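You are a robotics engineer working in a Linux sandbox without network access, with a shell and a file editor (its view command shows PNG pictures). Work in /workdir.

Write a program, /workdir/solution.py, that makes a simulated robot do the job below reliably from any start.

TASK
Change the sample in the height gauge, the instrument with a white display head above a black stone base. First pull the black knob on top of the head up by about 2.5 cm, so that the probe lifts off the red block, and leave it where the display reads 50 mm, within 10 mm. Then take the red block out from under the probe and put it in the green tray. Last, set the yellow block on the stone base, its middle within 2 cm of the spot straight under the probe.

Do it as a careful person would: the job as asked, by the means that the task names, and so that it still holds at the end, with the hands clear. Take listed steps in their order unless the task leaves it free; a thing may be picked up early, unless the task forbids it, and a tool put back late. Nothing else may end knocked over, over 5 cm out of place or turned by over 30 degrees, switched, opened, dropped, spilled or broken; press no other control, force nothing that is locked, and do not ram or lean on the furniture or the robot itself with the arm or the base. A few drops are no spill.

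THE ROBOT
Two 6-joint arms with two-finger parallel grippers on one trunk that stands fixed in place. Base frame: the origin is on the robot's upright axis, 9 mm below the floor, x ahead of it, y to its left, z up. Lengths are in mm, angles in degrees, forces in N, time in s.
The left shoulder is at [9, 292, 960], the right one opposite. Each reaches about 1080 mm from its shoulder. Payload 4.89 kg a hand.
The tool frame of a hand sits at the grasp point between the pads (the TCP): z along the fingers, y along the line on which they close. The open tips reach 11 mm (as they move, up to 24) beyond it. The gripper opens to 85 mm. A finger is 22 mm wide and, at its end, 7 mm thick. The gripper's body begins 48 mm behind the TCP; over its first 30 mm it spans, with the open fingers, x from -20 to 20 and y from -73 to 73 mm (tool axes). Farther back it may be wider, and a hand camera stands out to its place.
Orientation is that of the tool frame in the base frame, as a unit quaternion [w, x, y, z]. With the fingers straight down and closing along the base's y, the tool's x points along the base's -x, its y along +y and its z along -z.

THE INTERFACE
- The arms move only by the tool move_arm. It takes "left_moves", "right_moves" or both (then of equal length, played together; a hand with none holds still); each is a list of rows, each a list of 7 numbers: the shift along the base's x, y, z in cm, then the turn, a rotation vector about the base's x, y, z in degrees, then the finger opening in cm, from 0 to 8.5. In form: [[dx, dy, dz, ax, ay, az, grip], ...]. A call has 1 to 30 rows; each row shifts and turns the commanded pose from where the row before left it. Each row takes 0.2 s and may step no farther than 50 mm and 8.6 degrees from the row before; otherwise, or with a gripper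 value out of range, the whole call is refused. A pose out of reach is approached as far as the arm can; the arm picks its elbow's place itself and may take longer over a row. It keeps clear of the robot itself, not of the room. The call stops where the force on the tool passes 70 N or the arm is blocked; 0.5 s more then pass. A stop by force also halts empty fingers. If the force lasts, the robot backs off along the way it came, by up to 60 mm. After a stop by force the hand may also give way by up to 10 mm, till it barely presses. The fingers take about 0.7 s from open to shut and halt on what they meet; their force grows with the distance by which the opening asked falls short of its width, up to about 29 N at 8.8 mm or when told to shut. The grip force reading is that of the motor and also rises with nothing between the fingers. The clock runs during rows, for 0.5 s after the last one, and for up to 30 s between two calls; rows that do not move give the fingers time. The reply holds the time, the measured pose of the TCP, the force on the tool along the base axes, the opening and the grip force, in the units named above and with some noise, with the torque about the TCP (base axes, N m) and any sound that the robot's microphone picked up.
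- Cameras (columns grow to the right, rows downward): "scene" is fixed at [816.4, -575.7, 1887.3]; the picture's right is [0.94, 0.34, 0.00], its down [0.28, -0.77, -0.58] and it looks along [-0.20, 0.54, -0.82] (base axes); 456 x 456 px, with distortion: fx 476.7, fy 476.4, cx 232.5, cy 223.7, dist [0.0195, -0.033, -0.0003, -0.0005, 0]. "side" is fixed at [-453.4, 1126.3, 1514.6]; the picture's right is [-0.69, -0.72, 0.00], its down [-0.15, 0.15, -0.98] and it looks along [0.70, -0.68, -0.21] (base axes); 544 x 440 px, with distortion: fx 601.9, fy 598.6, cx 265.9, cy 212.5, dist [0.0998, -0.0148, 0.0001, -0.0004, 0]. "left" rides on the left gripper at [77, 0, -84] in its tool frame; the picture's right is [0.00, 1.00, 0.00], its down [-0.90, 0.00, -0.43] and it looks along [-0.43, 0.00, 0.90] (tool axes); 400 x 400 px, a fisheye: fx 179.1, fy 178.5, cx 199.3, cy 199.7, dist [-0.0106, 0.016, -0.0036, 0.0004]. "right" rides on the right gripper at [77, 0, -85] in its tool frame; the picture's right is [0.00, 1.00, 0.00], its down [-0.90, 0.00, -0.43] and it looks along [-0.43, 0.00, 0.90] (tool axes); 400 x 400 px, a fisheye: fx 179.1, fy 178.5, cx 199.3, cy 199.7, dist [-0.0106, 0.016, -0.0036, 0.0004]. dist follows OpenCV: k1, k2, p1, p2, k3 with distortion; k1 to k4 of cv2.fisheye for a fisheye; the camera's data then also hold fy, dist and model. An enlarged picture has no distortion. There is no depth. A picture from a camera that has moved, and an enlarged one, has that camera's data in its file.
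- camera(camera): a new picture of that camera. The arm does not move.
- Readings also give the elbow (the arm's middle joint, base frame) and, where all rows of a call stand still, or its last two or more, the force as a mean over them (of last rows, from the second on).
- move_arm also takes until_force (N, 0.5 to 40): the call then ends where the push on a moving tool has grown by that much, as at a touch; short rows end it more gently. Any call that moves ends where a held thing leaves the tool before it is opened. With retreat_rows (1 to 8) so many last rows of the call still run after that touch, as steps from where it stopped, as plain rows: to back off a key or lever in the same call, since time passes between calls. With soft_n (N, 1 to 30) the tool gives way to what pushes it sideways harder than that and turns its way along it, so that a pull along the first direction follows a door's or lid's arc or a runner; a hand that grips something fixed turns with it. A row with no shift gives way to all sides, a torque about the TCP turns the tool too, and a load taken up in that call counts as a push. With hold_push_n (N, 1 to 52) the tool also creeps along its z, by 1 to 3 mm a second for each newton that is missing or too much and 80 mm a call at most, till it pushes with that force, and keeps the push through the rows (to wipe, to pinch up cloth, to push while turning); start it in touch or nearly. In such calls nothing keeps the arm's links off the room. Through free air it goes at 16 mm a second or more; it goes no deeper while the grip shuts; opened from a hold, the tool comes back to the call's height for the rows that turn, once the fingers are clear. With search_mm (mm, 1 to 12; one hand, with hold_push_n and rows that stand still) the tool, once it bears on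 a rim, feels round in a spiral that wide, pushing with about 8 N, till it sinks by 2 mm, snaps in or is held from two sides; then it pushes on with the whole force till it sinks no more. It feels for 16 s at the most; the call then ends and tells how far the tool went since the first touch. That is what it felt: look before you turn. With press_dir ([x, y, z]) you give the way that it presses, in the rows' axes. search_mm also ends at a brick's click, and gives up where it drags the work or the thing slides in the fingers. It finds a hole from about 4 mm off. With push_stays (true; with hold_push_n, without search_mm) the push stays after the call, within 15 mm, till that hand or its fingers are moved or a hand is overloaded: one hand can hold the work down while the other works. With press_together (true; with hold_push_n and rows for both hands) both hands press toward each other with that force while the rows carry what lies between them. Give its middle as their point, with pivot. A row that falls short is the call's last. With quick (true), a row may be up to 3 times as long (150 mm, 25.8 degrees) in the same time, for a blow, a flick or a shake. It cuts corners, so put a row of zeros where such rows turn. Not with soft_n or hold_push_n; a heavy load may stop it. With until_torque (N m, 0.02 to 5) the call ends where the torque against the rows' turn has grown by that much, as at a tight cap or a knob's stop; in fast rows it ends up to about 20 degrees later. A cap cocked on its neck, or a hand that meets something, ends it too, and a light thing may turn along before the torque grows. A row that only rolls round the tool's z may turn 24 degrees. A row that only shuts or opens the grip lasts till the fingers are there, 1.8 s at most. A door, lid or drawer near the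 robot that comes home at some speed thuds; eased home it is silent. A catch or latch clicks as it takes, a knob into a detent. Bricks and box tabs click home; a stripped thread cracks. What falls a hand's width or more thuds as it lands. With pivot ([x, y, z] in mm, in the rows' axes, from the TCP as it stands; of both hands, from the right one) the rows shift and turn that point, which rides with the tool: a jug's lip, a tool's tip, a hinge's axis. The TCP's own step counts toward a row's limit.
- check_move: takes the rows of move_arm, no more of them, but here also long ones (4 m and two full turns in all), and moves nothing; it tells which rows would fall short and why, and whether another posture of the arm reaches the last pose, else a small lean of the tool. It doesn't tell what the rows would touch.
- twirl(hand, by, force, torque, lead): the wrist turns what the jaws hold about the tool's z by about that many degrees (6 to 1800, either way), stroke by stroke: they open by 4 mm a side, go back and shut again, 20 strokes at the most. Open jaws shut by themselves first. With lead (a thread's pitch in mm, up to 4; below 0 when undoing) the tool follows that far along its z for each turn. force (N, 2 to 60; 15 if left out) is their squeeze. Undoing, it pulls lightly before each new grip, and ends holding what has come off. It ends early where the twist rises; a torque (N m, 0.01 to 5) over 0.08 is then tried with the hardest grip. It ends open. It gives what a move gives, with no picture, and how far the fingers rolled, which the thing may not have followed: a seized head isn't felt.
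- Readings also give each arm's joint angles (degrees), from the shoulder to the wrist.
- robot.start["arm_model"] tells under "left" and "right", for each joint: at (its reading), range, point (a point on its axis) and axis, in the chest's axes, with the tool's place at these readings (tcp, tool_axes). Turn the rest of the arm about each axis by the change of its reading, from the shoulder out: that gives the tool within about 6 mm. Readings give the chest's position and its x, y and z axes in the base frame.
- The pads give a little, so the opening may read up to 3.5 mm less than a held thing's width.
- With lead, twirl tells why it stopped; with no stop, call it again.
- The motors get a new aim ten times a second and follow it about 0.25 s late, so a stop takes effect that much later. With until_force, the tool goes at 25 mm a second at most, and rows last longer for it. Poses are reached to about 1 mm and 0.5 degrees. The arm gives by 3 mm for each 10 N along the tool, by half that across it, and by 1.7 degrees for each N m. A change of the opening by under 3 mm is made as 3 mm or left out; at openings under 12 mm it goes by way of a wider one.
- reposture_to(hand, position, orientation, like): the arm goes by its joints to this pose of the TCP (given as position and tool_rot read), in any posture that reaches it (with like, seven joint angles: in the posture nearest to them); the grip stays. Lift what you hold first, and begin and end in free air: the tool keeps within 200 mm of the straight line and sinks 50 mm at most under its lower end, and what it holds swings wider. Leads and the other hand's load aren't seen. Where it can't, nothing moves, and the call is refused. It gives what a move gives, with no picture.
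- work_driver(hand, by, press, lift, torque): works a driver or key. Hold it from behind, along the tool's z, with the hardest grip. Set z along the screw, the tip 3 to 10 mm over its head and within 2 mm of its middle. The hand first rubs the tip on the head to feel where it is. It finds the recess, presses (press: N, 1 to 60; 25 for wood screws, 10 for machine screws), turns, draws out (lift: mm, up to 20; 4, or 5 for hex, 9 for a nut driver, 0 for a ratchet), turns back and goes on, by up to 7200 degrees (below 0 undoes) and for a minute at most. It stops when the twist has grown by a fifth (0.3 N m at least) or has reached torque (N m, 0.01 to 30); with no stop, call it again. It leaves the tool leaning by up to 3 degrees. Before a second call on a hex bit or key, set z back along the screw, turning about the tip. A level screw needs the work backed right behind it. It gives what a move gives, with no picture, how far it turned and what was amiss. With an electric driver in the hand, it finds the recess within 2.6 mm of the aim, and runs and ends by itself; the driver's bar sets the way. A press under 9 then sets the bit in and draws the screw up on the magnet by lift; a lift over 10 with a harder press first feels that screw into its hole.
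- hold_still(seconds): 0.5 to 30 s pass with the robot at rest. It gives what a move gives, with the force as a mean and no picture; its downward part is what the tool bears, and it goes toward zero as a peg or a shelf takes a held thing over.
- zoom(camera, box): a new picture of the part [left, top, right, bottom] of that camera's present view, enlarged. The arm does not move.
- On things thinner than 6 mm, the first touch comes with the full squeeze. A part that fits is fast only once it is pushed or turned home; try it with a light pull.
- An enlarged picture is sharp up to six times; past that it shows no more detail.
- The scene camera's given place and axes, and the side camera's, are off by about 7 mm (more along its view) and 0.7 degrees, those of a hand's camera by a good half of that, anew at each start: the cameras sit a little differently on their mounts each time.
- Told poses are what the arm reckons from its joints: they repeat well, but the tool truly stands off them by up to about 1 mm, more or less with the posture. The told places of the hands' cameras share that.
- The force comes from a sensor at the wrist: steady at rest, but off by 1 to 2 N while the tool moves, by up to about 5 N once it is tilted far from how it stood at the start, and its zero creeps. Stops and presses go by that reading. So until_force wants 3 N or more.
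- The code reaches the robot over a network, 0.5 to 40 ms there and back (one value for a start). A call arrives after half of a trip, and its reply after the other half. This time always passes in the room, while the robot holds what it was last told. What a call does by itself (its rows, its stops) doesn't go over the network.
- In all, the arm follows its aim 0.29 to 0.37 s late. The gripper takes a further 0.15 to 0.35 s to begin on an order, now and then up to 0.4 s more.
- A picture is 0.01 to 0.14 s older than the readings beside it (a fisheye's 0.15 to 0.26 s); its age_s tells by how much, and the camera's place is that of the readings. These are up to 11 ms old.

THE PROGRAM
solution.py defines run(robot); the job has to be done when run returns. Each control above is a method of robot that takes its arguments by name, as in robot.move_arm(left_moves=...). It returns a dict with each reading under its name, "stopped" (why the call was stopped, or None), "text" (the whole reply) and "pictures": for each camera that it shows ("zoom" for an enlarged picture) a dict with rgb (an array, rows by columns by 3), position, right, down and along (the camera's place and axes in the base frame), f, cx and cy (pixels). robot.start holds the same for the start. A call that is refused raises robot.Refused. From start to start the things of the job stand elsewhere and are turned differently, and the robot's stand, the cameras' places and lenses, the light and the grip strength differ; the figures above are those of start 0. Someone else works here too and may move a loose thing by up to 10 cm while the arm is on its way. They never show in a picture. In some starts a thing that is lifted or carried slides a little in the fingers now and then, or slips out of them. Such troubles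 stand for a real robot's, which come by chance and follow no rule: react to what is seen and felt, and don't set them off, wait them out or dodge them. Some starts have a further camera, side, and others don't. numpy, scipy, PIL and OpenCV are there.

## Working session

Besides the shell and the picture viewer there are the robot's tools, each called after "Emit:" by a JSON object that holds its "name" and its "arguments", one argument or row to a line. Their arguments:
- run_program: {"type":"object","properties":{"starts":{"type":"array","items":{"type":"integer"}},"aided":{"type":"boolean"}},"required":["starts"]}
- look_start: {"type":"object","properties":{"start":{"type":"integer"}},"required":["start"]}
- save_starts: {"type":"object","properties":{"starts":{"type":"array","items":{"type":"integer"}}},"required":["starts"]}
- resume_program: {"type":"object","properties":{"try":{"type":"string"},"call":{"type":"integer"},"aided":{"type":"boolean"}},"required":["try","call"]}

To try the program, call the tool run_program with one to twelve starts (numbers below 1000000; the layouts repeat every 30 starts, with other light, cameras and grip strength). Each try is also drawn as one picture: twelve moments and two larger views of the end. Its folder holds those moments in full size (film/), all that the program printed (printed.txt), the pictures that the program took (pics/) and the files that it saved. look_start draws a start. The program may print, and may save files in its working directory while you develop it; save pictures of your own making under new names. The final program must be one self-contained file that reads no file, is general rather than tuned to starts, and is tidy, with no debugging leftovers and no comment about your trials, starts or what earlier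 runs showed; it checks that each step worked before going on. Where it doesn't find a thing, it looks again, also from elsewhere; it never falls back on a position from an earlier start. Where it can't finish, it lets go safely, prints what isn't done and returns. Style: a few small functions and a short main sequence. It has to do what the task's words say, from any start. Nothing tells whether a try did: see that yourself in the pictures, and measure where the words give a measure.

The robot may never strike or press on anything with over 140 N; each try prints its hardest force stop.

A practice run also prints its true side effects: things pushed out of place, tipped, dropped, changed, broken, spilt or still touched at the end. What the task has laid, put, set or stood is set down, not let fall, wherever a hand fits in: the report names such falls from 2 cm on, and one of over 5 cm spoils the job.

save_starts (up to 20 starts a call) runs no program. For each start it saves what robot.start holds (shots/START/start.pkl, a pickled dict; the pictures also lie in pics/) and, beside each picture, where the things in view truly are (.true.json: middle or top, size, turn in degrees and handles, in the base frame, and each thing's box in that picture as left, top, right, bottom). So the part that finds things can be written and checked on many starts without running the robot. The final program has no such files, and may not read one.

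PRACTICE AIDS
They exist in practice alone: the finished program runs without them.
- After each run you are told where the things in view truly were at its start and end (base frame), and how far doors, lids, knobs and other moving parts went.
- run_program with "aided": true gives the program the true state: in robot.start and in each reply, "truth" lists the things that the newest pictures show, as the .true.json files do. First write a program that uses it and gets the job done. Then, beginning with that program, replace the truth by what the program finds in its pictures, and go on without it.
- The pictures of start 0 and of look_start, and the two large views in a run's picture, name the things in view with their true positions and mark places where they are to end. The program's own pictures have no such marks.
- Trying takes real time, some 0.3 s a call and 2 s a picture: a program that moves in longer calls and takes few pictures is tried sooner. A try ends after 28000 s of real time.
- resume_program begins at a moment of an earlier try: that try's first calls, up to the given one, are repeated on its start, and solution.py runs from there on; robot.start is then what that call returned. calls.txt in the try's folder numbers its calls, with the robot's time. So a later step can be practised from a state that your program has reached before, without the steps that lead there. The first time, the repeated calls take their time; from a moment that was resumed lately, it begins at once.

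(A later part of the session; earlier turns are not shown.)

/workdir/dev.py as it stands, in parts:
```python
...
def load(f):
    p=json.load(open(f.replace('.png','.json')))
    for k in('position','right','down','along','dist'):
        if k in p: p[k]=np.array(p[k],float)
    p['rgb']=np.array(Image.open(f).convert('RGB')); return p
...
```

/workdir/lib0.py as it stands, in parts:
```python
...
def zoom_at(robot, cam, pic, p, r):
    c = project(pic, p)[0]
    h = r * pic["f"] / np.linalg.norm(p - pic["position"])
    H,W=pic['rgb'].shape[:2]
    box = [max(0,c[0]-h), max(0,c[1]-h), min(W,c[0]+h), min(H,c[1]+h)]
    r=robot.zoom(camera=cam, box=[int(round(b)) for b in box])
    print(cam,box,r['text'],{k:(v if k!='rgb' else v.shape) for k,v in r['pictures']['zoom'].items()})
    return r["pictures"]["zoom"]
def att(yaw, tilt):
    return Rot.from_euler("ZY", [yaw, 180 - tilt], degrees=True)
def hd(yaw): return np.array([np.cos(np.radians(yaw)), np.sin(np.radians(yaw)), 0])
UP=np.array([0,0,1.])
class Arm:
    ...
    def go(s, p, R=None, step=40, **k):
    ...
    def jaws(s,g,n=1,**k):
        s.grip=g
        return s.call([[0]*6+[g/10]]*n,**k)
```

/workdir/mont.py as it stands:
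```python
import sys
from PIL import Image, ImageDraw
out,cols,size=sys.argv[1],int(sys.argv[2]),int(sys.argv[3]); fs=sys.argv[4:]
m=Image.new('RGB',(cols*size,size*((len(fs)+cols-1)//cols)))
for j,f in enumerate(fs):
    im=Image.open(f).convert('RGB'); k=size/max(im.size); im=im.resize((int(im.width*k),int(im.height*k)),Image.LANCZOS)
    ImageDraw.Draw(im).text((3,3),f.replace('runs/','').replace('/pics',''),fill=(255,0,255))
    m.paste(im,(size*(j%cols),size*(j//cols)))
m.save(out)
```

View /workdir/pics/a.png

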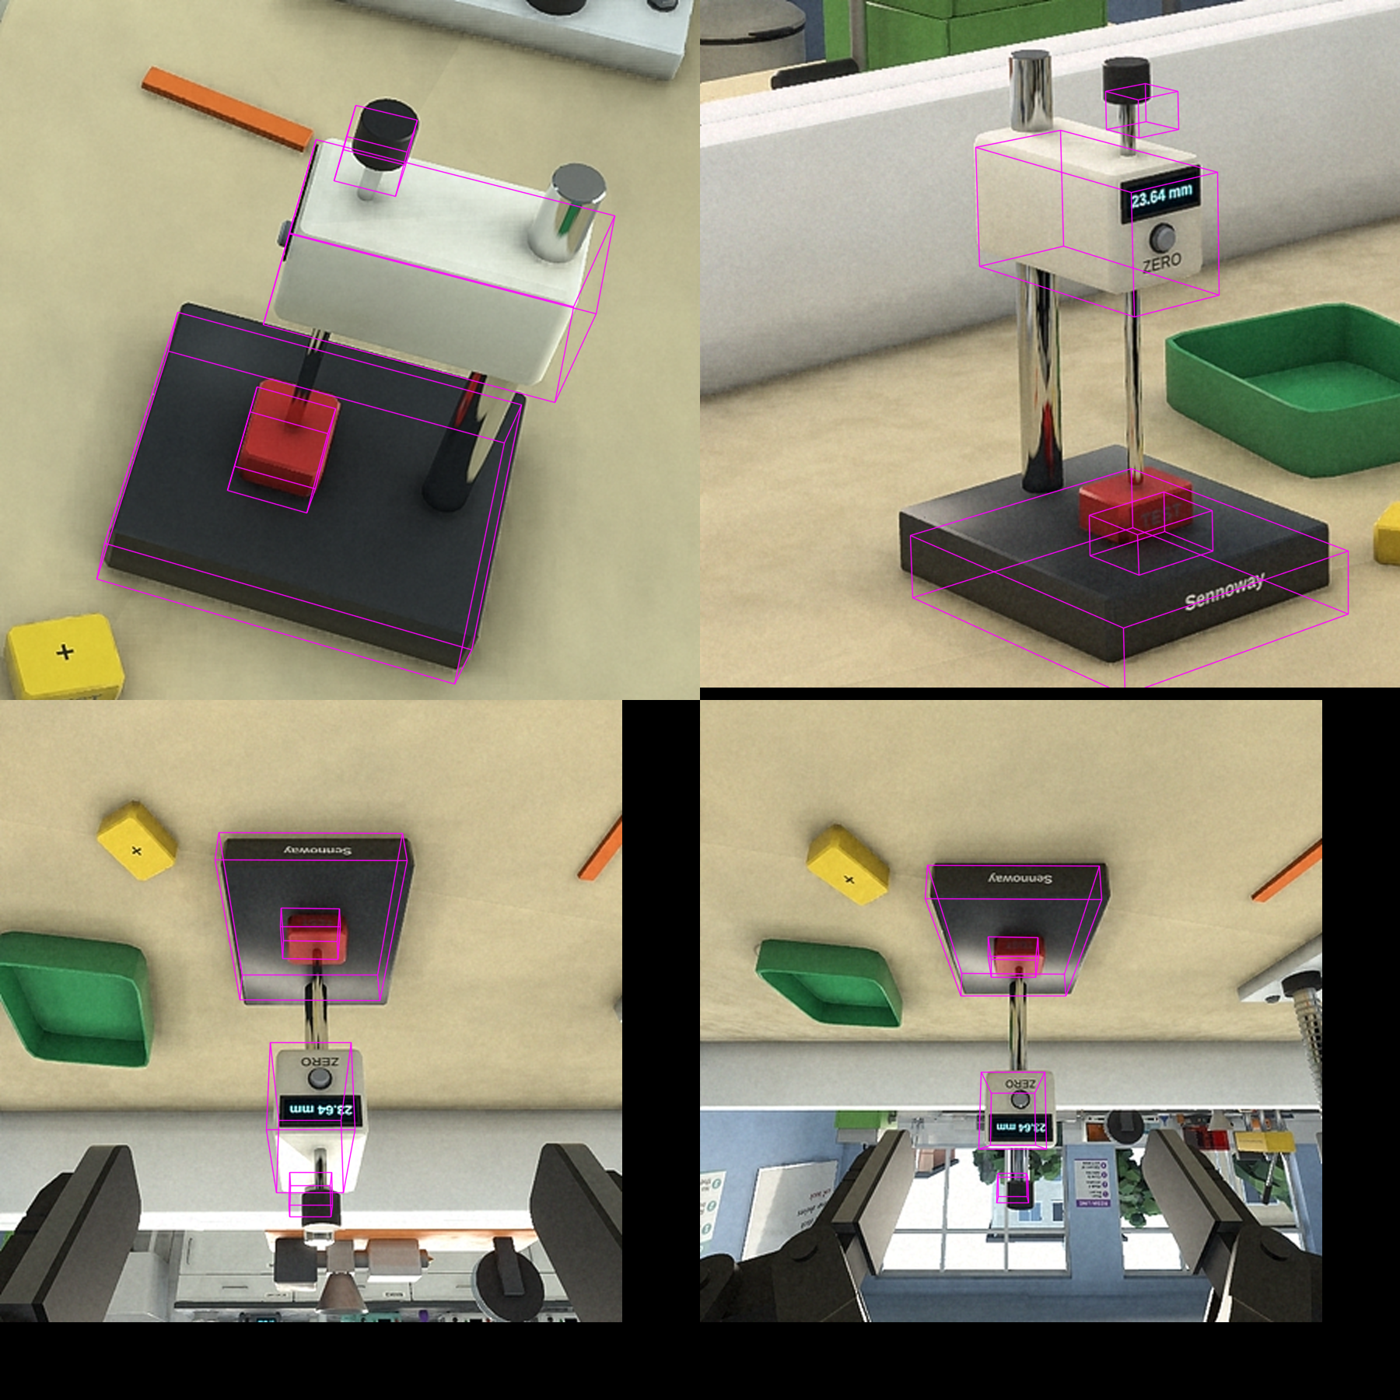

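```bash
cd /workdir; cat lib0.py > solution.py; cat >> solution.py <<'E'
def tr(r): return {t['name']:t for t in r['truth']}
def run(robot):
    s=robot.start
    T=tr(s)
    A=np.array(T['height gauge anvil']['top']); yaw=T['height gauge anvil']['yaw']+90
    f=hd(yaw); l=hd(yaw+90)
    P=s['pictures']
    a=Arm(robot,'left')
    look=lambda: a.go(A-f*130+UP*230,att(yaw,45))
    look()
    r=robot.camera(camera='left'); p=r['pictures']['left']
    zoom_at(robot,'left',p,A+192*UP-f*26,45)
    K=A+UP*241+l*5
    R=att(yaw,60); z=R.apply([0,0,1])
    a.go(K-z*60,R); a.go(K-z*6,R,step=15)
    r=a.jaws(0,6,soft_n=3); print(r['text'])
    r=a.jaws(0,3); print(r['left_moment'],r['left_tool_rot'])
    for i in range(4):
        r=a.go(a.p+UP*7,step=3); print(r['left_moment'],r['left_tool_rot'])
        r=robot.camera(camera='left'); print(tr(r)['height gauge probe'])
    zoom_at(robot,'scene',P['scene'],K,120)
    a.jaws(85); a.go(a.p-z*60,R); look()
    r=robot.camera(camera='left'); print(tr(r)['height gauge probe'])
    zoom_at(robot,'left',p,A+192*UP-f*26,45)
    # touch tests on the bench
    B=A-UP*35+l*170+f*0
    a.go(A-f*130+UP*100+l*170,att(yaw,40))
    for t,g in((40,85),(45,85),(45,50),(45,40),(50,85),(55,85),(60,85)):
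        a.grip=g
        a.go(B+UP*70,att(yaw,t))
        r=a.go(B+UP*5,att(yaw,t),step=3,until_force=4)
        print('TOUCH',t,g,a.p[2]-B[2],r['left_ft_force'],r['left_moment'])
    a.go(B+UP*70,att(yaw,45))
    a.go(A-f*250+UP*300,att(yaw,30))
    b=Arm(robot,'right')
    b.go(np.array([600,-330,1150.]),att(0,20))
    r=robot.camera(camera='right')
    for t in r['truth']: print(t)
    zoom_at(robot,'right',r['pictures']['right'],np.array([740,-380,900.]),200)
E
```

```text
(no output)
```

Emit:
{"name": "run_program", "arguments": {
  "starts": [0],
  "aided": true
}}

```text
start 0: the program ran to its end; ended at 65 s after 41 calls; force stops 0; side effects: none; picture: runs/004_start0/film.png
truly, at the start (base frame, mm): height gauge probe middle [829.0, 122.0, 1072.0], slid to 46.4 (shut 0.0, open 70.0); test block middle [829.0, 122.0, 905.0], turned -89.0 degrees; finished parts tray middle [962.0, -131.0, 879.0], turned -9.0 degrees; marked drilling block middle [757.0, -19.0, 870.0], turned 30.0 degrees; height gauge anvil top [829.0, 122.0, 894.0], turned -89.0 degrees
truly, at the end (base frame, mm): height gauge probe middle [829.0, 122.0, 1099.0], slid to 19.4 (shut 0.0, open 70.0); test block middle [829.0, 122.0, 905.0], turned -89.0 degrees; finished parts tray middle [962.0, -131.0, 879.0], turned -9.0 degrees; marked drilling block middle [757.0, -19.0, 870.0], turned 30.0 degrees; height gauge anvil top [829.0, 122.0, 894.0], turned -89.0 degrees; bench vice handle middle [580.0, -411.0, 903.0], turned to 0.0 degrees (shut 0.0, open 360.0); bench vice jaw middle [732.0, -409.0, 940.0], slid to 0.0 (shut 0.0, open 45.0); height gauge zero button middle [801.0, 122.0, 1055.0], slid to -0.0 (shut 0.0, open 3.0); height gauge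 middle [849.0, 122.0, 996.0], turned -89.0 degrees; test bar middle [746.0, 361.0, 862.0], turned -9.0 degrees
truly, parts that move: height gauge probe slides from 0 (shut) to 70 (open) mm: 46.4 at the start, 19.4 to 47.2 on the way, 19.4 at the end; test bars drawer slides from 0 (shut) to 340 (open) mm: 0 at the start, 0 to 0 on the way, 0 at the end; bend tester lever turns from 0 (shut) to 70 (open) degrees: -0 at the start, -0 to -0 on the way, -0 at the end; height gauge zero button slides from 0 (shut) to 3 (open) mm: -0 at the start, -0 to -0 on the way, -0 at the end; bend tester ram slides from 0 (shut) to 50 (open) mm: -0 at the start, -0 to -0 on the way, -0 at the end; bend tester zero button slides from 0 (shut) to 3 (open) mm: -0 at the start, -0 to -0 on the way, -0 at the end; bench vice handle turns from 0 (shut) to 360 (open) degrees: 0 at the start, 0 to 0 on the way, 0 at the end; bench vice jaw slides from 0 (shut) to 45 (open) mm: 0 at the start, 0 to 0 on the way, 0 at the end
.1 0.0 None []
move 58.5 [825.7 291.5 892.1] [0.8, 1.1, -2.2] 85.1 0.0 stopped in row 15 (left hand): the force on the tool changed by as much as was asked; the commanded pose now lies on the row's line, as far along as the tool got []
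TOUCH 60 85 33.10000000000002 [0.8, 1.1, -2.2] [-0.01, -0.24, -0.17]
move 59.7 [826.4 292.3 929. ] [0.3, 1.0, -2.0] 85.1 0.2 None []
move 62.5 [ 578.7  117.8 1193.8] [0.8, 0.9, -1.2] 85.1 0.1 None []
move 64.9 [ 599.2 -329.9 1150.8] [0.3, 1.1, -1.0] 85.1 0.1 None []
{'name': 'height gauge probe', 'centre': [829.0, 122.0, 1099.0], 'handles': [[829.0, 122.0, 1159.0]], 'moves': 'slides', 'axis': [0.0, 0.0, -1.0], 'now': 19.4, 'shut_open': [0.0, 70.0]}
{'name': 'test block', 'centre': [829.0, 122.0, 905.0], 'size': [50.0, 40.0, 22.0], 'yaw': -89.0, 'tilt': 0, 'foot_top_z': [894.0, 916.0]}
{'name': 'finished parts tray', 'centre': [962.0, -131.0, 879.0], 'size': [179.0, 140.0, 40.0], 'yaw': -9.0, 'tilt': 0, 'foot_top_z': [859.0, 899.0]}
{'name': 'marked drilling block', 'centre': [757.0, -19.0, 870.0], 'size': [50.0, 40.0, 22.0], 'yaw': 30.0, 'tilt': 0, 'foot_top_z': [859.0, 881.0]}
{'name': 'height gauge anvil', 'top': [829.0, 122.0, 894.0], 'size': [100.0, 100.0], 'yaw': -89.0}
{'name': 'bench vice handle', 'centre': [580.0, -411.0, 903.0], 'handles': [[545.0, -411.0, 875.0]], 'moves': 'turns', 'axis': [1.0, 0.01, 0.0], 'pivot': [612.0, -410.0, 935.0], 'now': 0.0, 'shut_open': [0.0, 360.0]}
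{'name': 'bench vice jaw', 'centre': [732.0, -409.0, 940.0], 'moves': 'slides', 'axis': [1.0, 0.01, 0.0], 'now': 0.0, 'shut_open': [0.0, 45.0]}
{'name': 'height gauge zero button', 'centre': [801.0, 122.0, 1055.0], 'handles': [[798.0, 122.0, 1055.0]], 'moves': 'slides', 'axis': [1.0, 0.01, 0.0], 'now': -0.0, 'shut_open': [0.0, 3.0]}
{'name': 'height gauge', 'centre': [849.0, 122.0, 996.0], 'size': [150.0, 180.0, 275.0], 'yaw': -89.0, 'tilt': 0, 'foot_top_z': [859.0, 1134.0]}
{'name': 'test bar', 'centre': [746.0, 361.0, 862.0], 'size': [100.0, 14.0, 6.0], 'yaw': -9.0, 'tilt': 0, 'foot_top_z': [859.0, 865.0]}
right [np.float64(84.21290845933758), np.float64(86.93446988271499), np.float64(267.26000806714154), np.float64(269.98156949051895)] 1.62 times; it has an f, cx and cy of its own {'position': array([ 498.7, -330.9, 1204.2]), 'right': array([-0.0042,  1.    ,  0.0037]), 'down': array([7.037e-01, 3.000e-04, 7.105e-01]), 'along': array([ 0.7105,  0.0056, -0.7037]), 'f': 290.4, 'cx': 263.2, 'cy': 256.9, 'age_s': 0.256, 'rgb': (400, 400, 3)}
```

```bash
cd /workdir; grep -v '^right\|^chest\|^scene\|^left \[' runs/004_start0/printed.txt | cut -c1-170 | sed "s/'handles.*'now'/now/" | head -62; python3 mont.py pics/a.png 4 450 runs/004_start0/pics/*zoom*.png runs/004_start0/pics/00[29]_left.png runs/004_start0/pics/015_left.png runs/004_start0/pics/040_right.png
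```

```text
move 2.9 [ 699.4  119.6 1123.9] [0.5, 0.6, -1.6] 85.1 0.0 None []
move 4.2 [ 776.6  125.3 1165.5] [0.8, 1.2, -1.9] 85.1 0.0 None []
move 5.6 [ 824.6  127.5 1136.7] [0.8, 0.7, -2.4] 85.1 0.0 None []
move 8.2 [ 824.   122.  1136.9] [-0.3, -1.4, -3.0] 22.6 28.4 None []
clock: 8.2
left_position: [824.0, 122.0, 1136.9]
left_tool_rot: [0.499, -0.006, 0.866, 0.004]
left_ft_force: [-0.3, -1.4, -3.0]
left_mean force: [0.76, -3.4, -2.56]
left_moment: [0.13, -0.27, 0.01]
left_opening: 22.6
left_grasp_force: 28.4
left_joint angles: [16.2, 29.0, 0.0, 84.8, 172.6, 104.7, 8.7]
left_elbow: [256.0, 356.2, 1332.0]
left joints allow a turn about the tool's z of: [180.0, -160.0]
move 9.4 [ 824.   122.  1136.9] [0.4, -0.9, -2.6] 22.6 28.4 None []
[-0.21, -0.08, -0.6] [0.499, -0.007, 0.866, 0.004]
move 10.6 [ 823.9  122.3 1143.7] [0.0, -3.5, -4.3] 22.6 29.0 None []
[0.13, -0.27, -0.13] [0.498, -0.006, 0.867, 0.003]
{'name': 'height gauge probe', 'centre': [829.0, 122.0, 1078.0], now: 40.5, 'shut_open
move 11.8 [ 824.1  122.1 1150.8] [-0.8, -2.7, -4.9] 22.6 28.7 None []
[0.21, -0.5, 0.05] [0.498, -0.006, 0.867, 0.003]
{'name': 'height gauge probe', 'centre': [829.0, 122.0, 1085.0], now: 33.6, 'shut_open
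move 13.0 [ 823.9  122.1 1157.8] [-0.8, -2.3, -3.5] 22.6 28.2 None []
[0.11, -0.1, 0.13] [0.498, -0.007, 0.867, 0.004]
{'name': 'height gauge probe', 'centre': [829.0, 122.0, 1093.0], now: 26.3, 'shut_open
move 14.2 [ 823.9  122.1 1164.2] [0.2, -3.2, -4.1] 22.6 29.3 None []
[0.13, -0.22, 0.07] [0.498, -0.007, 0.867, 0.004]
{'name': 'height gauge probe', 'centre': [829.0, 122.0, 1099.0], now: 20.0, 'shut_open
move 16.0 [ 824.5  123.9 1165.5] [0.7, 0.9, -2.2] 85.1 0.1 None []
move 17.0 [ 772.6  122.3 1194.6] [1.5, 1.2, -2.0] 85.1 0.1 None []
move 18.2 [ 698.   120.2 1124.4] [2.1, 0.1, -1.1] 85.1 0.1 None []
{'name': 'height gauge probe', 'centre': [829.0, 122.0, 1099.0], now: 19.4, 'shut_open
move 20.0 [696.9 290.4 994. ] [0.6, 0.5, -1.2] 85.1 0.0 None []
move 21.4 [826.3 291.6 929.5] [-0.3, 1.1, -2.0] 85.1 0.1 None []
move 26.0 [826.1 291.8 874.2] [1.9, -0.3, -0.3] 85.1 0.1 stopped in row 20 (left hand): the force on the tool changed by as much as was asked; the commanded pose now lies
TOUCH 40 85 15.200000000000045 [1.9, -0.3, -0.3] [0.04, 0.05, 0.02]
move 27.0 [826.5 291.2 929.3] [1.0, 0.8, -1.4] 85.1 0.0 None []
move 31.7 [826.2 291.5 874.4] [1.2, 0.2, -0.2] 85.1 0.1 stopped in row 21 (left hand): the force on the tool changed by as much as was asked; the commanded pose now lies 
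TOUCH 45 85 15.399999999999977 [1.2, 0.2, -0.2] [0.0, -0.02, -0.02]
move 33.3 [825.9 292.4 928.5] [0.8, 0.4, -2.4] 50.3 0.1 None []
move 37.5 [825.8 291.8 881.4] [1.2, 0.6, -1.0] 50.3 0.1 stopped in row 19 (left hand): the force on the tool changed by as much as was asked; the commanded pose now lies 
TOUCH 45 50 22.399999999999977 [1.2, 0.6, -1.0] [-0.02, -0.11, -0.09]
move 38.5 [826.4 292.  929.1] [0.7, 0.6, -2.6] 40.3 0.1 None []
move 42.6 [825.9 292.2 882.4] [1.3, 1.0, -0.2] 40.3 0.1 stopped in row 18 (left hand): the force on the tool changed by as much as was asked; the commanded pose now lies 
TOUCH 45 40 23.399999999999977 [1.3, 1.0, -0.2] [-0.04, -0.06, -0.14]
move 44.2 [826.4 291.4 929. ] [0.4, 1.0, -2.1] 85.1 0.0 None []
move 48.9 [826.2 291.8 874. ] [0.9, 0.0, -0.9] 85.1 0.0 stopped in row 21 (left hand): the force on the tool changed by as much as was asked; the commanded pose now lies 
TOUCH 50 85 15.0 [0.9, 0.0, -0.9] [0.02, -0.1, -0.05]
move 49.9 [826.7 292.4 929.4] [0.5, 0.8, -3.6] 85.1 0.0 None []
move 54.0 [826.3 292.4 881.7] [1.2, 0.6, -1.2] 85.1 0.0 stopped in row 18 (left hand): the force on the tool changed by as much as was asked; the commanded pose now lies 
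TOUCH 55 85 22.700000000000045 [1.2, 0.6, -1.2] [0.01, -0.08, -0.1]
move 55.0 [825.9 291.6 928.9] [1.0, 0.7, -3.0] 85.1 0.0 None []
move 58.5 [825.7 291.5 892.1] [0.8, 1.1, -2.2] 85.1 0.0 stopped in row 15 (left hand): the force on the tool changed by as much as was asked; the commanded pose now lies 
TOUCH 60 85 33.10000000000002 [0.8, 1.1, -2.2] [-0.01, -0.24, -0.17]
move 59.7 [826.4 292.3 929. ] [0.3, 1.0, -2.0] 85.1 0.2 None []
move 62.5 [ 578.7  117.8 1193.8] [0.8, 0.9, -1.2] 85.1 0.1 None []
move 64.9 [ 599.2 -329.9 1150.8] [0.3, 1.1, -1.0] 85.1 0.1 None []
{'name': 'height gauge probe', 'centre': [829.0, 122.0, 1099.0], now: 19.4, 'shut_open
{'name': 'test block', 'centre': [829.0, 122.0, 905.0], 'size': [50.0, 40.0, 22.0], 'yaw': -89.0, 'tilt': 0, 'foot_top_z': [894.0, 916.0]}
{'name': 'finished parts tray', 'centre': [962.0, -131.0, 879.0], 'size': [179.0, 140.0, 40.0], 'yaw': -9.0, 'tilt': 0, 'foot_top_z': [859.0, 899.0]}
{'name': 'marked drilling block', 'centre': [757.0, -19.0, 870.0], 'size': [50.0, 40.0, 22.0], 'yaw': 30.0, 'tilt': 0, 'foot_top_z': [859.0, 881.0]}Traceback (most recent call last):
  File "/workdir/mont.py", line 6, in <module>
    im=Image.open(f).convert('RGB'); k=size/max(im.size); im=im.resize((int(im.width*k),int(im.height*k)),Image.LANCZOS)
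       ~~~~~~~~~~^^^
    fp = builtins.open(filename, "rb")
FileNotFoundError: [Errno 2] No such file or directory: 'runs/004_start0/pics/040_right.png'
```

View /workdir/pics/a.png

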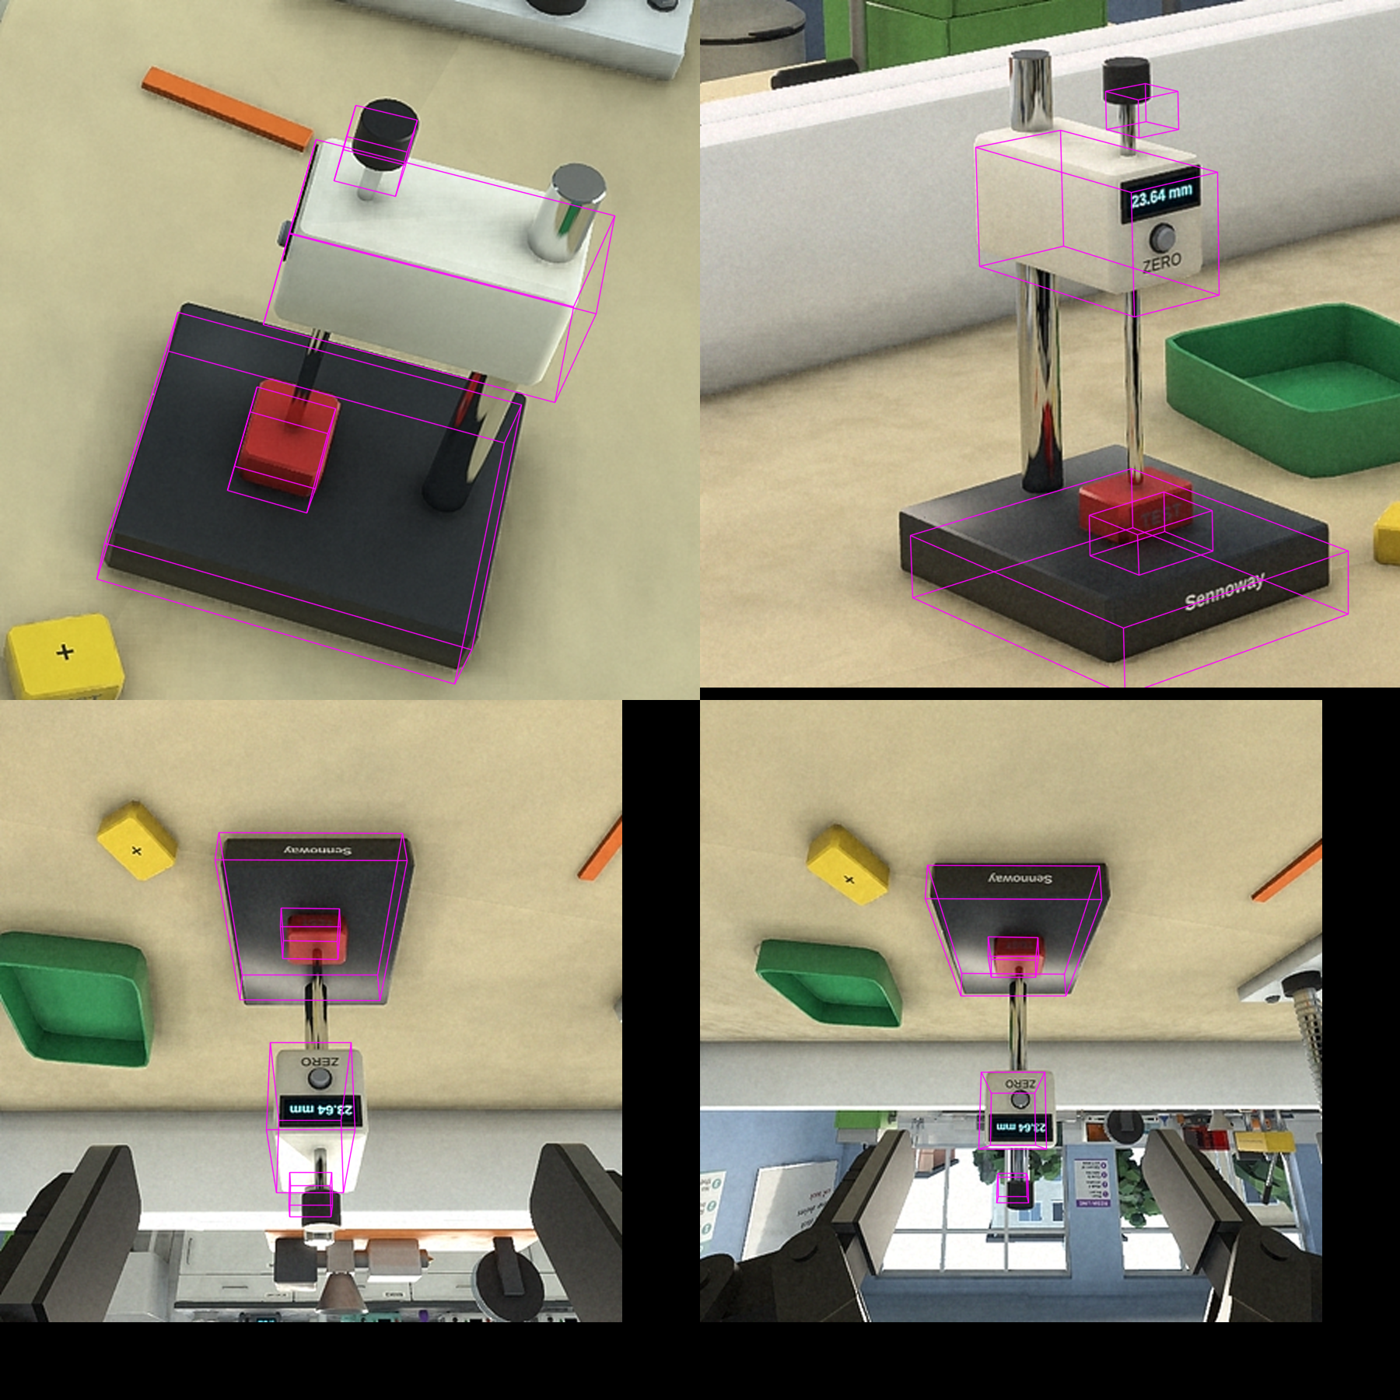

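```bash
cd /workdir; ls runs/004_start0/pics/*.png | xargs -n1 basename | tr '\n' ' '; python3 mont.py pics/a.png 3 400 runs/004_start0/pics/*zoom*.png runs/004_start0/pics/00[29]_left.png
```

```text
000_left.png 000_right.png 000_scene.png 000_side.png 002_left.png 003_zoom.png 011_left.png 013_left.png 015_left.png 017_left.png 018_zoom.png 023_left.png 024_zoom.png 051_right.png 052_zoom.png 
```

View /workdir/pics/a.png

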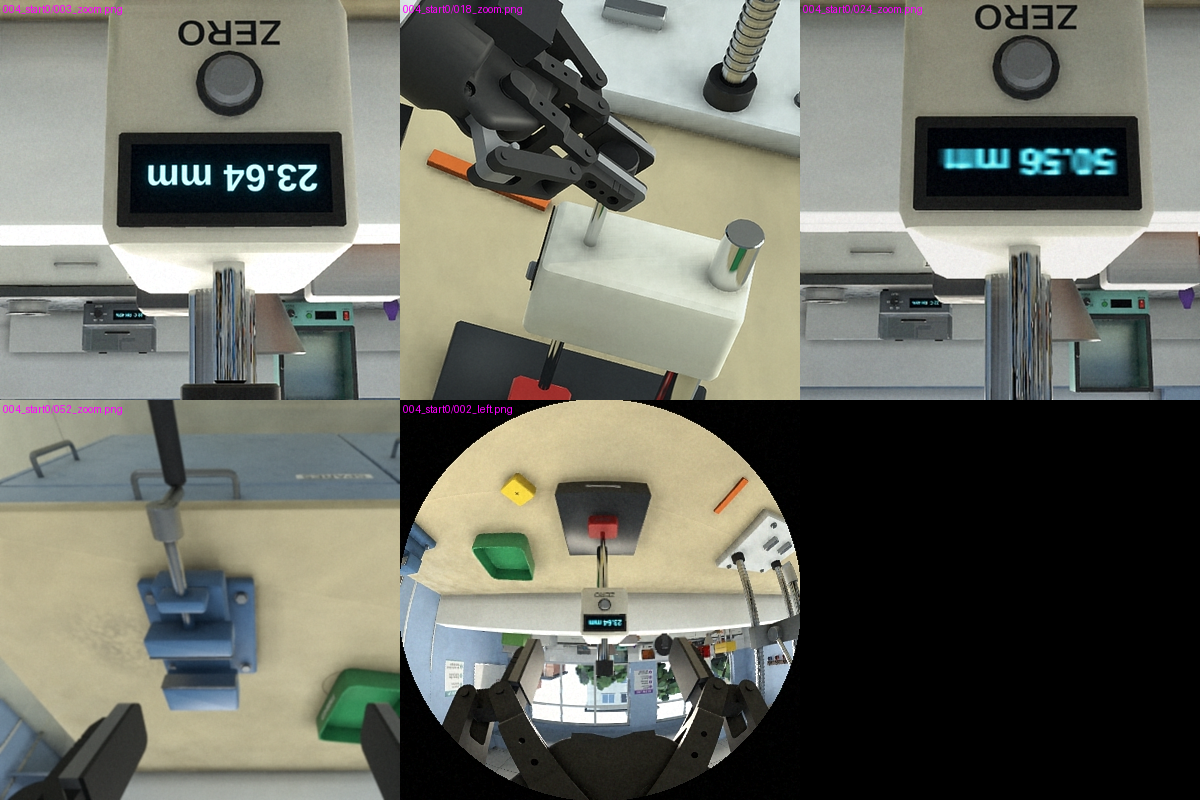

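```bash
cd /workdir; python3 -c "
import cv2,PIL,scipy,pickle;print(cv2.__version__,PIL.__version__,scipy.__version__)
for i in range(30):
    s=pickle.load(open(f'shots/{i}/start.pkl','rb')); print(i,s['right_position'],s['left_tool_rot'],s['right_tool_rot'],end=' | ')
"; cat lib0.py | sed "s/^        print('move'.*//; s/^    print(cam,box.*//" > solution.py; cat >> solution.py <<'E'
def tr(r): return {t['name']:t for t in r['truth']}
def run(robot):
    s=robot.start
    T=tr(s)
    A=np.array(T['height gauge anvil']['top']); yaw=T['height gauge anvil']['yaw']+90
    rng=np.random.default_rng(int(abs(A[0]*A[1])))
    f=hd(yaw); l=hd(yaw+90)
    side='left' if A[1]>0 else 'right'
    a=Arm(robot,side)
    out=[]
    def look(full):
        e=rng.uniform(-15,15,3)
        a.go(A-f*130+UP*230+e,att(yaw+rng.uniform(-5,5),45)); a.jaws(85,2)
        r=robot.camera(camera=side); p=r['pictures'][side]
        d=dict(T=tr(r),A=A,yaw=yaw,raw=p)
        if full: d['gauge']=zoom_at(robot,side,p,A+100*UP-f*40+e,170)
        d['disp']=zoom_at(robot,side,p,A+190*UP-f*26,45)
        out.append(d)
        return 70-tr(r)['height gauge probe']['now']
    now=look(1)
    R=att(yaw,60); z=R.apply([0,0,1])
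    for i in range(4):
        want=rng.uniform(27,67)
        K=A+UP*(217.4+now)
        a.go(K-z*60,R); a.go(K-z*6,R,step=15)
        a.jaws(0,6,soft_n=3)
        a.go(a.p+UP*(want-now),step=4)
        a.jaws(85); a.go(a.p-z*60,R)
        now=look(i==0); print(round(want,1),round(now,1))
    pickle.dump(out,open('data.pkl','wb'))
E
```

```text
4.12.0 12.3.0 1.16.1
0 [352.4, -162.2, 1303.3] [0.0, 0.0, 1.0, 0.0] [0.0, 0.0, 1.0, 0.0] | 1 [366.0, -129.4, 1362.1] [-0.001, 0.001, 1.0, 0.0] [0.001, 0.0, 1.0, 0.002] | 2 [388.0, -14.6, 1298.5] [0.0, 0.0, 1.0, 0.0] [0.0, 0.0, 1.0, 0.0] | 3 [332.7, -199.8, 1347.2] [0.0, -0.001, 1.0, 0.0] [0.0, 0.0, 1.0, 0.0] | 4 [381.8, -68.7, 1304.2] [0.0, 0.0, 1.0, 0.0] [0.0, 0.0, 1.0, 0.0] | 5 [347.3, -173.2, 1329.6] [0.0, 0.001, 1.0, 0.0] [0.0, 0.0, 1.0, 0.0] | 6 [343.1, -327.3, 1344.9] [0.0, 0.001, 1.0, 0.0] [0.0, 0.0, 1.0, 0.0] | 7 [383.7, -59.8, 1293.8] [-0.001, 0.0, 1.0, 0.0] [0.001, 0.0, 1.0, 0.0] | 8 [312.9, -355.9, 1322.8] [0.001, 0.0, 1.0, 0.0] [0.0, 0.0, 1.0, 0.0] | 9 [380.6, -77.5, 1332.9] [-0.002, -0.001, 1.0, 0.002] [0.001, 0.001, 1.0, 0.0] | 10 [369.7, -118.8, 1334.4] [0.001, -0.001, 1.0, 0.001] [0.001, -0.001, 1.0, 0.0] | 11 [406.8, -243.8, 1291.0] [-0.001, 0.0, 1.0, 0.0] [0.001, 0.0, 1.0, 0.0] | 12 [355.3, -155.6, 1298.8] [0.0, 0.0, 1.0, 0.0] [0.0, 0.0, 1.0, 0.0] | 13 [380.2, -78.2, 1292.3] [-0.001, 0.0, 1.0, 0.0] [0.0, 0.0, 1.0, 0.0] | 14 [375.8, -415.5, 1311.5] [0.0, 0.0, 1.0, -0.001] [0.0, -0.001, 1.0, 0.0] | 15 [346.6, -174.3, 1358.0] [0.0, 0.0, 1.0, -0.001] [0.0, 0.0, 1.0, 0.001] | 16 [381.8, -280.9, 1304.8] [0.0, -0.001, 1.0, -0.001] [0.0, 0.0, 1.0, 0.0] | 17 [367.6, -123.8, 1301.0] [0.0, 0.001, 1.0, 0.0] [0.0, 0.0, 1.0, 0.0] | 18 [270.8, -389.4, 1368.2] [0.0, 0.0, 1.0, 0.0] [0.0, -0.001, 1.0, 0.0] | 19 [343.5, -326.9, 1356.7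] [0.0, 0.0, 1.0, 0.0] [0.0, 0.0, 1.0, 0.0] | 20 [387.7, 10.5, 1353.9] [0.0, 0.0, 1.0, 0.0] [0.0, 0.0, 1.0, 0.0] | 21 [274.5, -386.2, 1346.6] [0.001, 0.0, 1.0, 0.0] [0.002, 0.0, 1.0, -0.001] | 22 [381.1, -74.5, 1291.1] [0.0, 0.0, 1.0, 0.0] [0.0, 0.0, 1.0, 0.0] | 23 [377.8, -286.0, 1316.0] [0.0, 0.0, 1.0, 0.0] [-0.001, -0.001, 1.0, 0.001] | 24 [370.7, -114.3, 1305.2] [0.0, 0.0, 1.0, 0.0] [0.001, 0.0, 1.0, 0.0] | 25 [351.4, -164.1, 1285.7] [0.0, 0.0, 1.0, 0.001] [0.001, 0.001, 1.0, 0.001] | 26 [332.1, -339.7, 1377.9] [0.0, 0.0, 1.0, 0.0] [0.0, -0.001, 1.0, 0.0] | 27 [344.8, -442.6, 1289.3] [0.0, 0.0, 1.0, 0.0] [0.0, 0.0, 1.0, 0.0] | 28 [280.2, -382.6, 1376.3] [0.001, 0.0, 1.0, 0.0] [0.0, 0.0, 1.0, 0.0] | 29 [296.9, -370.3, 1371.0] [0.0, 0.001, 1.0, 0.001] [-0.002, 0.0, 1.0, 0.002] | 
```

Emit:
{"name": "run_program", "arguments": {
  "starts": [4,5,9,10,19,22,23],
  "aided": true
}}

```text
start 4: the program ran to its end; ended at 54 s after 46 calls; force stops 0; side effects: none; picture: runs/005_start4/film.png
truly, at the start (base frame, mm): height gauge probe middle [733.0, 290.0, 1073.0], slid to 46.4 (shut 0.0, open 70.0); test block middle [733.0, 290.0, 906.0], turned -87.0 degrees; finished parts tray middle [1020.0, -18.0, 880.0], turned 127.0 degrees; marked drilling block middle [644.0, 5.0, 871.0], turned 59.0 degrees; height gauge anvil top [733.0, 290.0, 895.0], turned -87.0 degrees; height gauge zero button middle [705.0, 289.0, 1056.0], slid to -0.0 (shut 0.0, open 3.0)
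truly, at the end (base frame, mm): height gauge probe middle [733.0, 290.0, 1079.0], slid to 41.3 (shut 0.0, open 70.0); test block middle [733.0, 290.0, 906.0], turned -87.0 degrees; finished parts tray middle [1020.0, -18.0, 880.0], turned 127.0 degrees; marked drilling block middle [644.0, 5.0, 871.0], turned 59.0 degrees; height gauge anvil top [733.0, 290.0, 895.0], turned -87.0 degrees; height gauge zero button middle [705.0, 289.0, 1056.0], slid to -0.0 (shut 0.0, open 3.0); height gauge middle [753.0, 292.0, 997.0], turned -87.0 degrees; test bar middle [639.0, 525.0, 863.0], turned -7.0 degrees; bend tester lever middle [736.0, 651.0, 1236.0], turned to -0.0 degrees (shut 0.0, open 70.0); test bars drawer middle [736.0, 353.0, 722.0], slid to 0.0 (shut 0.0, open 340.0); bend tester zero button middle [701.0, 711.0, 1105.0], slid to -0.0 (shut 0.0, open 3.0); bend tester ram middle [744.0, 714.0, 1028.0], slid to -0.0 (shut 0.0, open 50.0)
truly, parts that move: height gauge probe slides from 0 (shut) to 70 (open) mm: 46.4 at the start, 23.5 to 46.5 on the way, 41.3 at the end; height gauge zero button slides from 0 (shut) to 3 (open) mm: -0 at the start, -0 to -0 on the way, -0 at the end; bend tester lever turns from 0 (shut) to 70 (open) degrees: -0 at the start, -0 to -0 on the way, -0 at the end; test bars drawer slides from 0 (shut) to 340 (open) mm: 0 at the start, 0 to 0 on the way, 0 at the end; bend tester zero button slides from 0 (shut) to 3 (open) mm: -0 at the start, -0 to -0 on the way, -0 at the end; bend tester ram slides from 0 (shut) to 50 (open) mm: -0 at the start, -0 to -0 on the way, -0 at the end
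27.3 27.4
46.3 46.5
29.3 29.8
28.5 28.7

start 5: the program ran to its end; ended at 52 s after 46 calls; force stops 0; side effects: none; picture: runs/005_start5/film.png
truly, at the start (base frame, mm): height gauge probe middle [878.0, 96.0, 1070.0], slid to 46.4 (shut 0.0, open 70.0); test block middle [878.0, 96.0, 902.0], turned -91.0 degrees; finished parts tray middle [907.0, -213.0, 876.0], turned 137.0 degrees; marked drilling block middle [732.0, -84.0, 867.0], turned 34.0 degrees; height gauge anvil top [878.0, 96.0, 891.0], turned -91.0 degrees
truly, at the end (base frame, mm): height gauge probe middle [878.0, 96.0, 1089.0], slid to 27.3 (shut 0.0, open 70.0); test block middle [878.0, 96.0, 902.0], turned -91.0 degrees; finished parts tray middle [907.0, -213.0, 876.0], turned 137.0 degrees; marked drilling block middle [732.0, -84.0, 867.0], turned 34.0 degrees; height gauge anvil top [878.0, 96.0, 891.0], turned -91.0 degrees; height gauge zero button middle [850.0, 96.0, 1052.0], slid to -0.0 (shut 0.0, open 3.0); height gauge middle [898.0, 96.0, 994.0], turned -91.0 degrees; test bar middle [802.0, 337.0, 859.0], turned -11.0 degrees; test bars drawer middle [851.0, 207.0, 719.0], slid to 0.0 (shut 0.0, open 340.0); bend tester lever middle [873.0, 504.0, 1232.0], turned to -0.0 degrees (shut 0.0, open 70.0)
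truly, parts that move: height gauge probe slides from 0 (shut) to 70 (open) mm: 46.4 at the start, 25.4 to 46.4 on the way, 27.3 at the end; test bars drawer slides from 0 (shut) to 340 (open) mm: 0 at the start, 0 to 0 on the way, 0 at the end; bend tester lever turns from 0 (shut) to 70 (open) degrees: -0 at the start, -0 to -0 on the way, -0 at the end; height gauge zero button slides from 0 (shut) to 3 (open) mm: -0 at the start, -0 to -0 on the way, -0 at the end
27.0 27.1
29.9 29.8
44.5 44.6
42.4 42.7

start 9: the program ran to its end; ended at 52 s after 46 calls; force stops 0; side effects: none; picture: runs/005_start9/film.png
truly, at the start (base frame, mm): height gauge probe middle [789.0, 210.0, 1064.0], slid to 46.4 (shut 0.0, open 70.0); test block middle [789.0, 210.0, 896.0], turned -84.0 degrees; finished parts tray middle [1052.0, -82.0, 870.0], turned 81.0 degrees; marked drilling block middle [700.0, 75.0, 861.0], turned 138.0 degrees; height gauge anvil top [789.0, 210.0, 885.0], turned -84.0 degrees
truly, at the end (base frame, mm): height gauge probe middle [789.0, 210.0, 1070.0], slid to 40.6 (shut 0.0, open 70.0); test block middle [789.0, 210.0, 896.0], turned -84.0 degrees; finished parts tray middle [1052.0, -82.0, 870.0], turned 81.0 degrees; marked drilling block middle [700.0, 75.0, 861.0], turned 138.0 degrees; height gauge anvil top [789.0, 210.0, 885.0], turned -84.0 degrees; height gauge zero button middle [761.0, 207.0, 1046.0], slid to -0.0 (shut 0.0, open 3.0); height gauge middle [809.0, 212.0, 988.0], turned -84.0 degrees; test bar middle [686.0, 441.0, 853.0], turned -4.0 degrees; bend tester lever middle [779.0, 545.0, 1226.0], turned to -0.0 degrees (shut 0.0, open 70.0); bend tester zero button middle [742.0, 604.0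, 1095.0], slid to -0.0 (shut 0.0, open 3.0); test bars drawer middle [792.0, 247.0, 713.0], slid to 0.0 (shut 0.0, open 340.0); bend tester ram middle [785.0, 608.0, 1019.0], slid to -0.0 (shut 0.0, open 50.0)
truly, parts that move: height gauge probe slides from 0 (shut) to 70 (open) mm: 46.4 at the start, 16.2 to 46.5 on the way, 40.6 at the end; height gauge zero button slides from 0 (shut) to 3 (open) mm: -0 at the start, -0 to -0 on the way, -0 at the end; bend tester lever turns from 0 (shut) to 70 (open) degrees: -0 at the start, -0 to -0 on the way, -0 at the end; bend tester zero button slides from 0 (shut) to 3 (open) mm: -0 at the start, -0 to -0 on the way, -0 at the end; bend tester ram slides from 0 (shut) to 50 (open) mm: -0 at the start, -0 to -0 on the way, -0 at the end; test bars drawer slides from 0 (shut) to 340 (open) mm: 0 at the start, 0 to 0 on the way, 0 at the end
30.8 30.9
53.5 53.8
49.3 49.2
29.3 29.4

start 10: the program ran to its end; ended at 54 s after 46 calls; force stops 0; side effects: none; picture: runs/005_start10/film.png
truly, at the start (base frame, mm): height gauge probe middle [855.0, 163.0, 1055.0], slid to 46.4 (shut 0.0, open 70.0); test block middle [855.0, 163.0, 887.0], turned -87.0 degrees; finished parts tray middle [920.0, -198.0, 861.0], turned -22.0 degrees; marked drilling block middle [779.0, -41.0, 852.0], turned 135.0 degrees; height gauge anvil top [855.0, 163.0, 876.0], turned -87.0 degrees
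truly, at the end (base frame, mm): height gauge probe middle [855.0, 163.0, 1060.0], slid to 40.9 (shut 0.0, open 70.0); test block middle [855.0, 163.0, 887.0], turned -87.0 degrees; finished parts tray middle [920.0, -198.0, 861.0], turned -22.0 degrees; marked drilling block middle [779.0, -41.0, 852.0], turned 135.0 degrees; height gauge anvil top [855.0, 163.0, 876.0], turned -87.0 degrees; height gauge zero button middle [827.0, 161.0, 1037.0], slid to -0.0 (shut 0.0, open 3.0); height gauge middle [875.0, 164.0, 978.0], turned -87.0 degrees; bend tester lever middle [860.0, 474.0, 1217.0], turned to -0.0 degrees (shut 0.0, open 70.0); test bar middle [761.0, 398.0, 844.0], turned -7.0 degrees; bend tester zero button middle [826.0, 535.0, 1086.0], slid to -0.0 (shut 0.0, open 3.0); bend tester ram middle [868.0, 537.0, 1009.0], slid to -0.0 (shut 0.0, open 50.0); test bars drawer middle [861.0, 176.0, 704.0], slid to 0.0 (shut 0.0, open 340.0)
truly, parts that move: height gauge probe slides from 0 (shut) to 70 (open) mm: 46.4 at the start, 9.3 to 46.5 on the way, 40.9 at the end; bend tester lever turns from 0 (shut) to 70 (open) degrees: -0 at the start, -0 to -0 on the way, -0 at the end; bend tester ram slides from 0 (shut) to 50 (open) mm: -0 at the start, -0 to -0 on the way, -0 at the end; test bars drawer slides from 0 (shut) to 340 (open) mm: 0 at the start, 0 to 0 on the way, 0 at the end; height gauge zero button slides from 0 (shut) to 3 (open) mm: -0 at the start, -0 to -0 on the way, -0 at the end; bend tester zero button slides from 0 (shut) to 3 (open) mm: -0 at the start, -0 to -0 on the way, -0 at the end
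49.0 48.6
42.0 42.1
61.7 60.7
29.2 29.1

start 19: the program ran to its end; ended at 50 s after 46 calls; force stops 0; side effects: none; picture: runs/005_start19/film.png
truly, at the start (base frame, mm): height gauge probe middle [815.0, -274.0, 1064.0], slid to 46.4 (shut 0.0, open 70.0); test block middle [815.0, -274.0, 897.0], turned -139.0 degrees; finished parts tray middle [881.0, -597.0, 871.0], turned 59.0 degrees; marked drilling block middle [607.0, -327.0, 862.0], turned 50.0 degrees; height gauge anvil top [815.0, -274.0, 886.0], turned -139.0 degrees
truly, at the end (base frame, mm): height gauge probe middle [815.0, -274.0, 1097.0], slid to 13.5 (shut 0.0, open 70.0); test block middle [815.0, -274.0, 897.0], turned -139.0 degrees; finished parts tray middle [881.0, -597.0, 871.0], turned 59.0 degrees; marked drilling block middle [607.0, -327.0, 862.0], turned 50.0 degrees; height gauge anvil top [815.0, -274.0, 886.0], turned -139.0 degrees; height gauge zero button middle [797.0, -253.0, 1047.0], slid to -0.0 (shut 0.0, open 3.0); height gauge middle [828.0, -289.0, 988.0], turned -139.0 degrees; test bar middle [943.0, -55.0, 854.0], turned -59.0 degrees
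truly, parts that move: height gauge probe slides from 0 (shut) to 70 (open) mm: 46.4 at the start, 13.5 to 46.6 on the way, 13.5 at the end; test bars drawer slides from 0 (shut) to 340 (open) mm: 0 at the start, 0 to 0 on the way, 0 at the end; height gauge zero button slides from 0 (shut) to 3 (open) mm: -0 at the start, -0 to -0 on the way, -0 at the end; bend tester lever turns from 0 (shut) to 70 (open) degrees: -0 at the start, -0 to -0 on the way, -0 at the end
50.5 50.4
36.0 36.2
52.2 52.0
56.4 56.5

start 22: the program ran to its end; ended at 54 s after 46 calls; force stops 0; side effects: none; picture: runs/005_start22/film.png
truly, at the start (base frame, mm): height gauge probe middle [735.0, 289.0, 1060.0], slid to 46.4 (shut 0.0, open 70.0); test block middle [735.0, 289.0, 892.0], turned -88.0 degrees; finished parts tray middle [742.0, -132.0, 866.0], turned -72.0 degrees; marked drilling block middle [586.0, 53.0, 857.0], turned 167.0 degrees; height gauge anvil top [735.0, 289.0, 881.0], turned -88.0 degrees
truly, at the end (base frame, mm): height gauge probe middle [735.0, 289.0, 1070.0], slid to 36.2 (shut 0.0, open 70.0); test block middle [735.0, 289.0, 892.0], turned -88.0 degrees; finished parts tray middle [742.0, -132.0, 866.0], turned -72.0 degrees; marked drilling block middle [586.0, 53.0, 857.0], turned 167.0 degrees; height gauge anvil top [735.0, 289.0, 881.0], turned -88.0 degrees; height gauge zero button middle [707.0, 289.0, 1042.0], slid to -0.0 (shut 0.0, open 3.0); height gauge middle [755.0, 290.0, 983.0], turned -88.0 degrees; test bar middle [647.0, 527.0, 849.0], turned -8.0 degrees; bend tester lever middle [749.0, 604.0, 1222.0], turned to -0.0 degrees (shut 0.0, open 70.0); bend tester zero button middle [715.0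, 665.0, 1091.0], slid to -0.0 (shut 0.0, open 3.0); test bars drawer middle [741.0, 306.0, 709.0], slid to 0.0 (shut 0.0, open 340.0); bend tester ram middle [758.0, 666.0, 1014.0], slid to -0.0 (shut 0.0, open 50.0)
truly, parts that move: height gauge probe slides from 0 (shut) to 70 (open) mm: 46.4 at the start, 11.8 to 46.5 on the way, 36.2 at the end; height gauge zero button slides from 0 (shut) to 3 (open) mm: -0 at the start, -0 to -0 on the way, -0 at the end; bend tester lever turns from 0 (shut) to 70 (open) degrees: -0 at the start, -0 to -0 on the way, -0 at the end; bend tester zero button slides from 0 (shut) to 3 (open) mm: -0 at the start, -0 to -0 on the way, -0 at the end; bend tester ram slides from 0 (shut) to 50 (open) mm: -0 at the start, -0 to -0 on the way, -0 at the end; test bars drawer slides from 0 (shut) to 340 (open) mm: 0 at the start, 0 to 0 on the way, 0 at the end
58.8 58.0
58.6 58.2
43.9 44.0
34.7 33.8

start 23: the program ran to its end; ended at 52 s after 46 calls; force stops 0; side effects: none; picture: runs/005_start23/film.png
truly, at the start (base frame, mm): height gauge probe middle [840.0, -120.0, 1062.0], slid to 46.4 (shut 0.0, open 70.0); test block middle [840.0, -120.0, 894.0], turned -89.0 degrees; finished parts tray middle [999.0, -516.0, 868.0], turned 83.0 degrees; marked drilling block middle [814.0, -298.0, 859.0], turned 34.0 degrees; height gauge anvil top [840.0, -120.0, 883.0], turned -89.0 degrees
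truly, at the end (base frame, mm): height gauge probe middle [840.0, -120.0, 1079.0], slid to 29.0 (shut 0.0, open 70.0); test block middle [840.0, -120.0, 894.0], turned -89.0 degrees; finished parts tray middle [999.0, -516.0, 868.0], turned 83.0 degrees; marked drilling block middle [814.0, -298.0, 859.0], turned 34.0 degrees; height gauge anvil top [840.0, -120.0, 883.0], turned -89.0 degrees; height gauge zero button middle [812.0, -120.0, 1044.0], slid to -0.0 (shut 0.0, open 3.0); height gauge middle [860.0, -120.0, 986.0], turned -89.0 degrees; test bar middle [757.0, 119.0, 851.0], turned -9.0 degrees
truly, parts that move: height gauge probe slides from 0 (shut) to 70 (open) mm: 46.4 at the start, 16.4 to 46.4 on the way, 29 at the end; height gauge zero button slides from 0 (shut) to 3 (open) mm: -0 at the start, -0 to -0 on the way, -0 at the end
41.5 42.1
41.4 41.3
54.9 53.6
39.9 41.0
```

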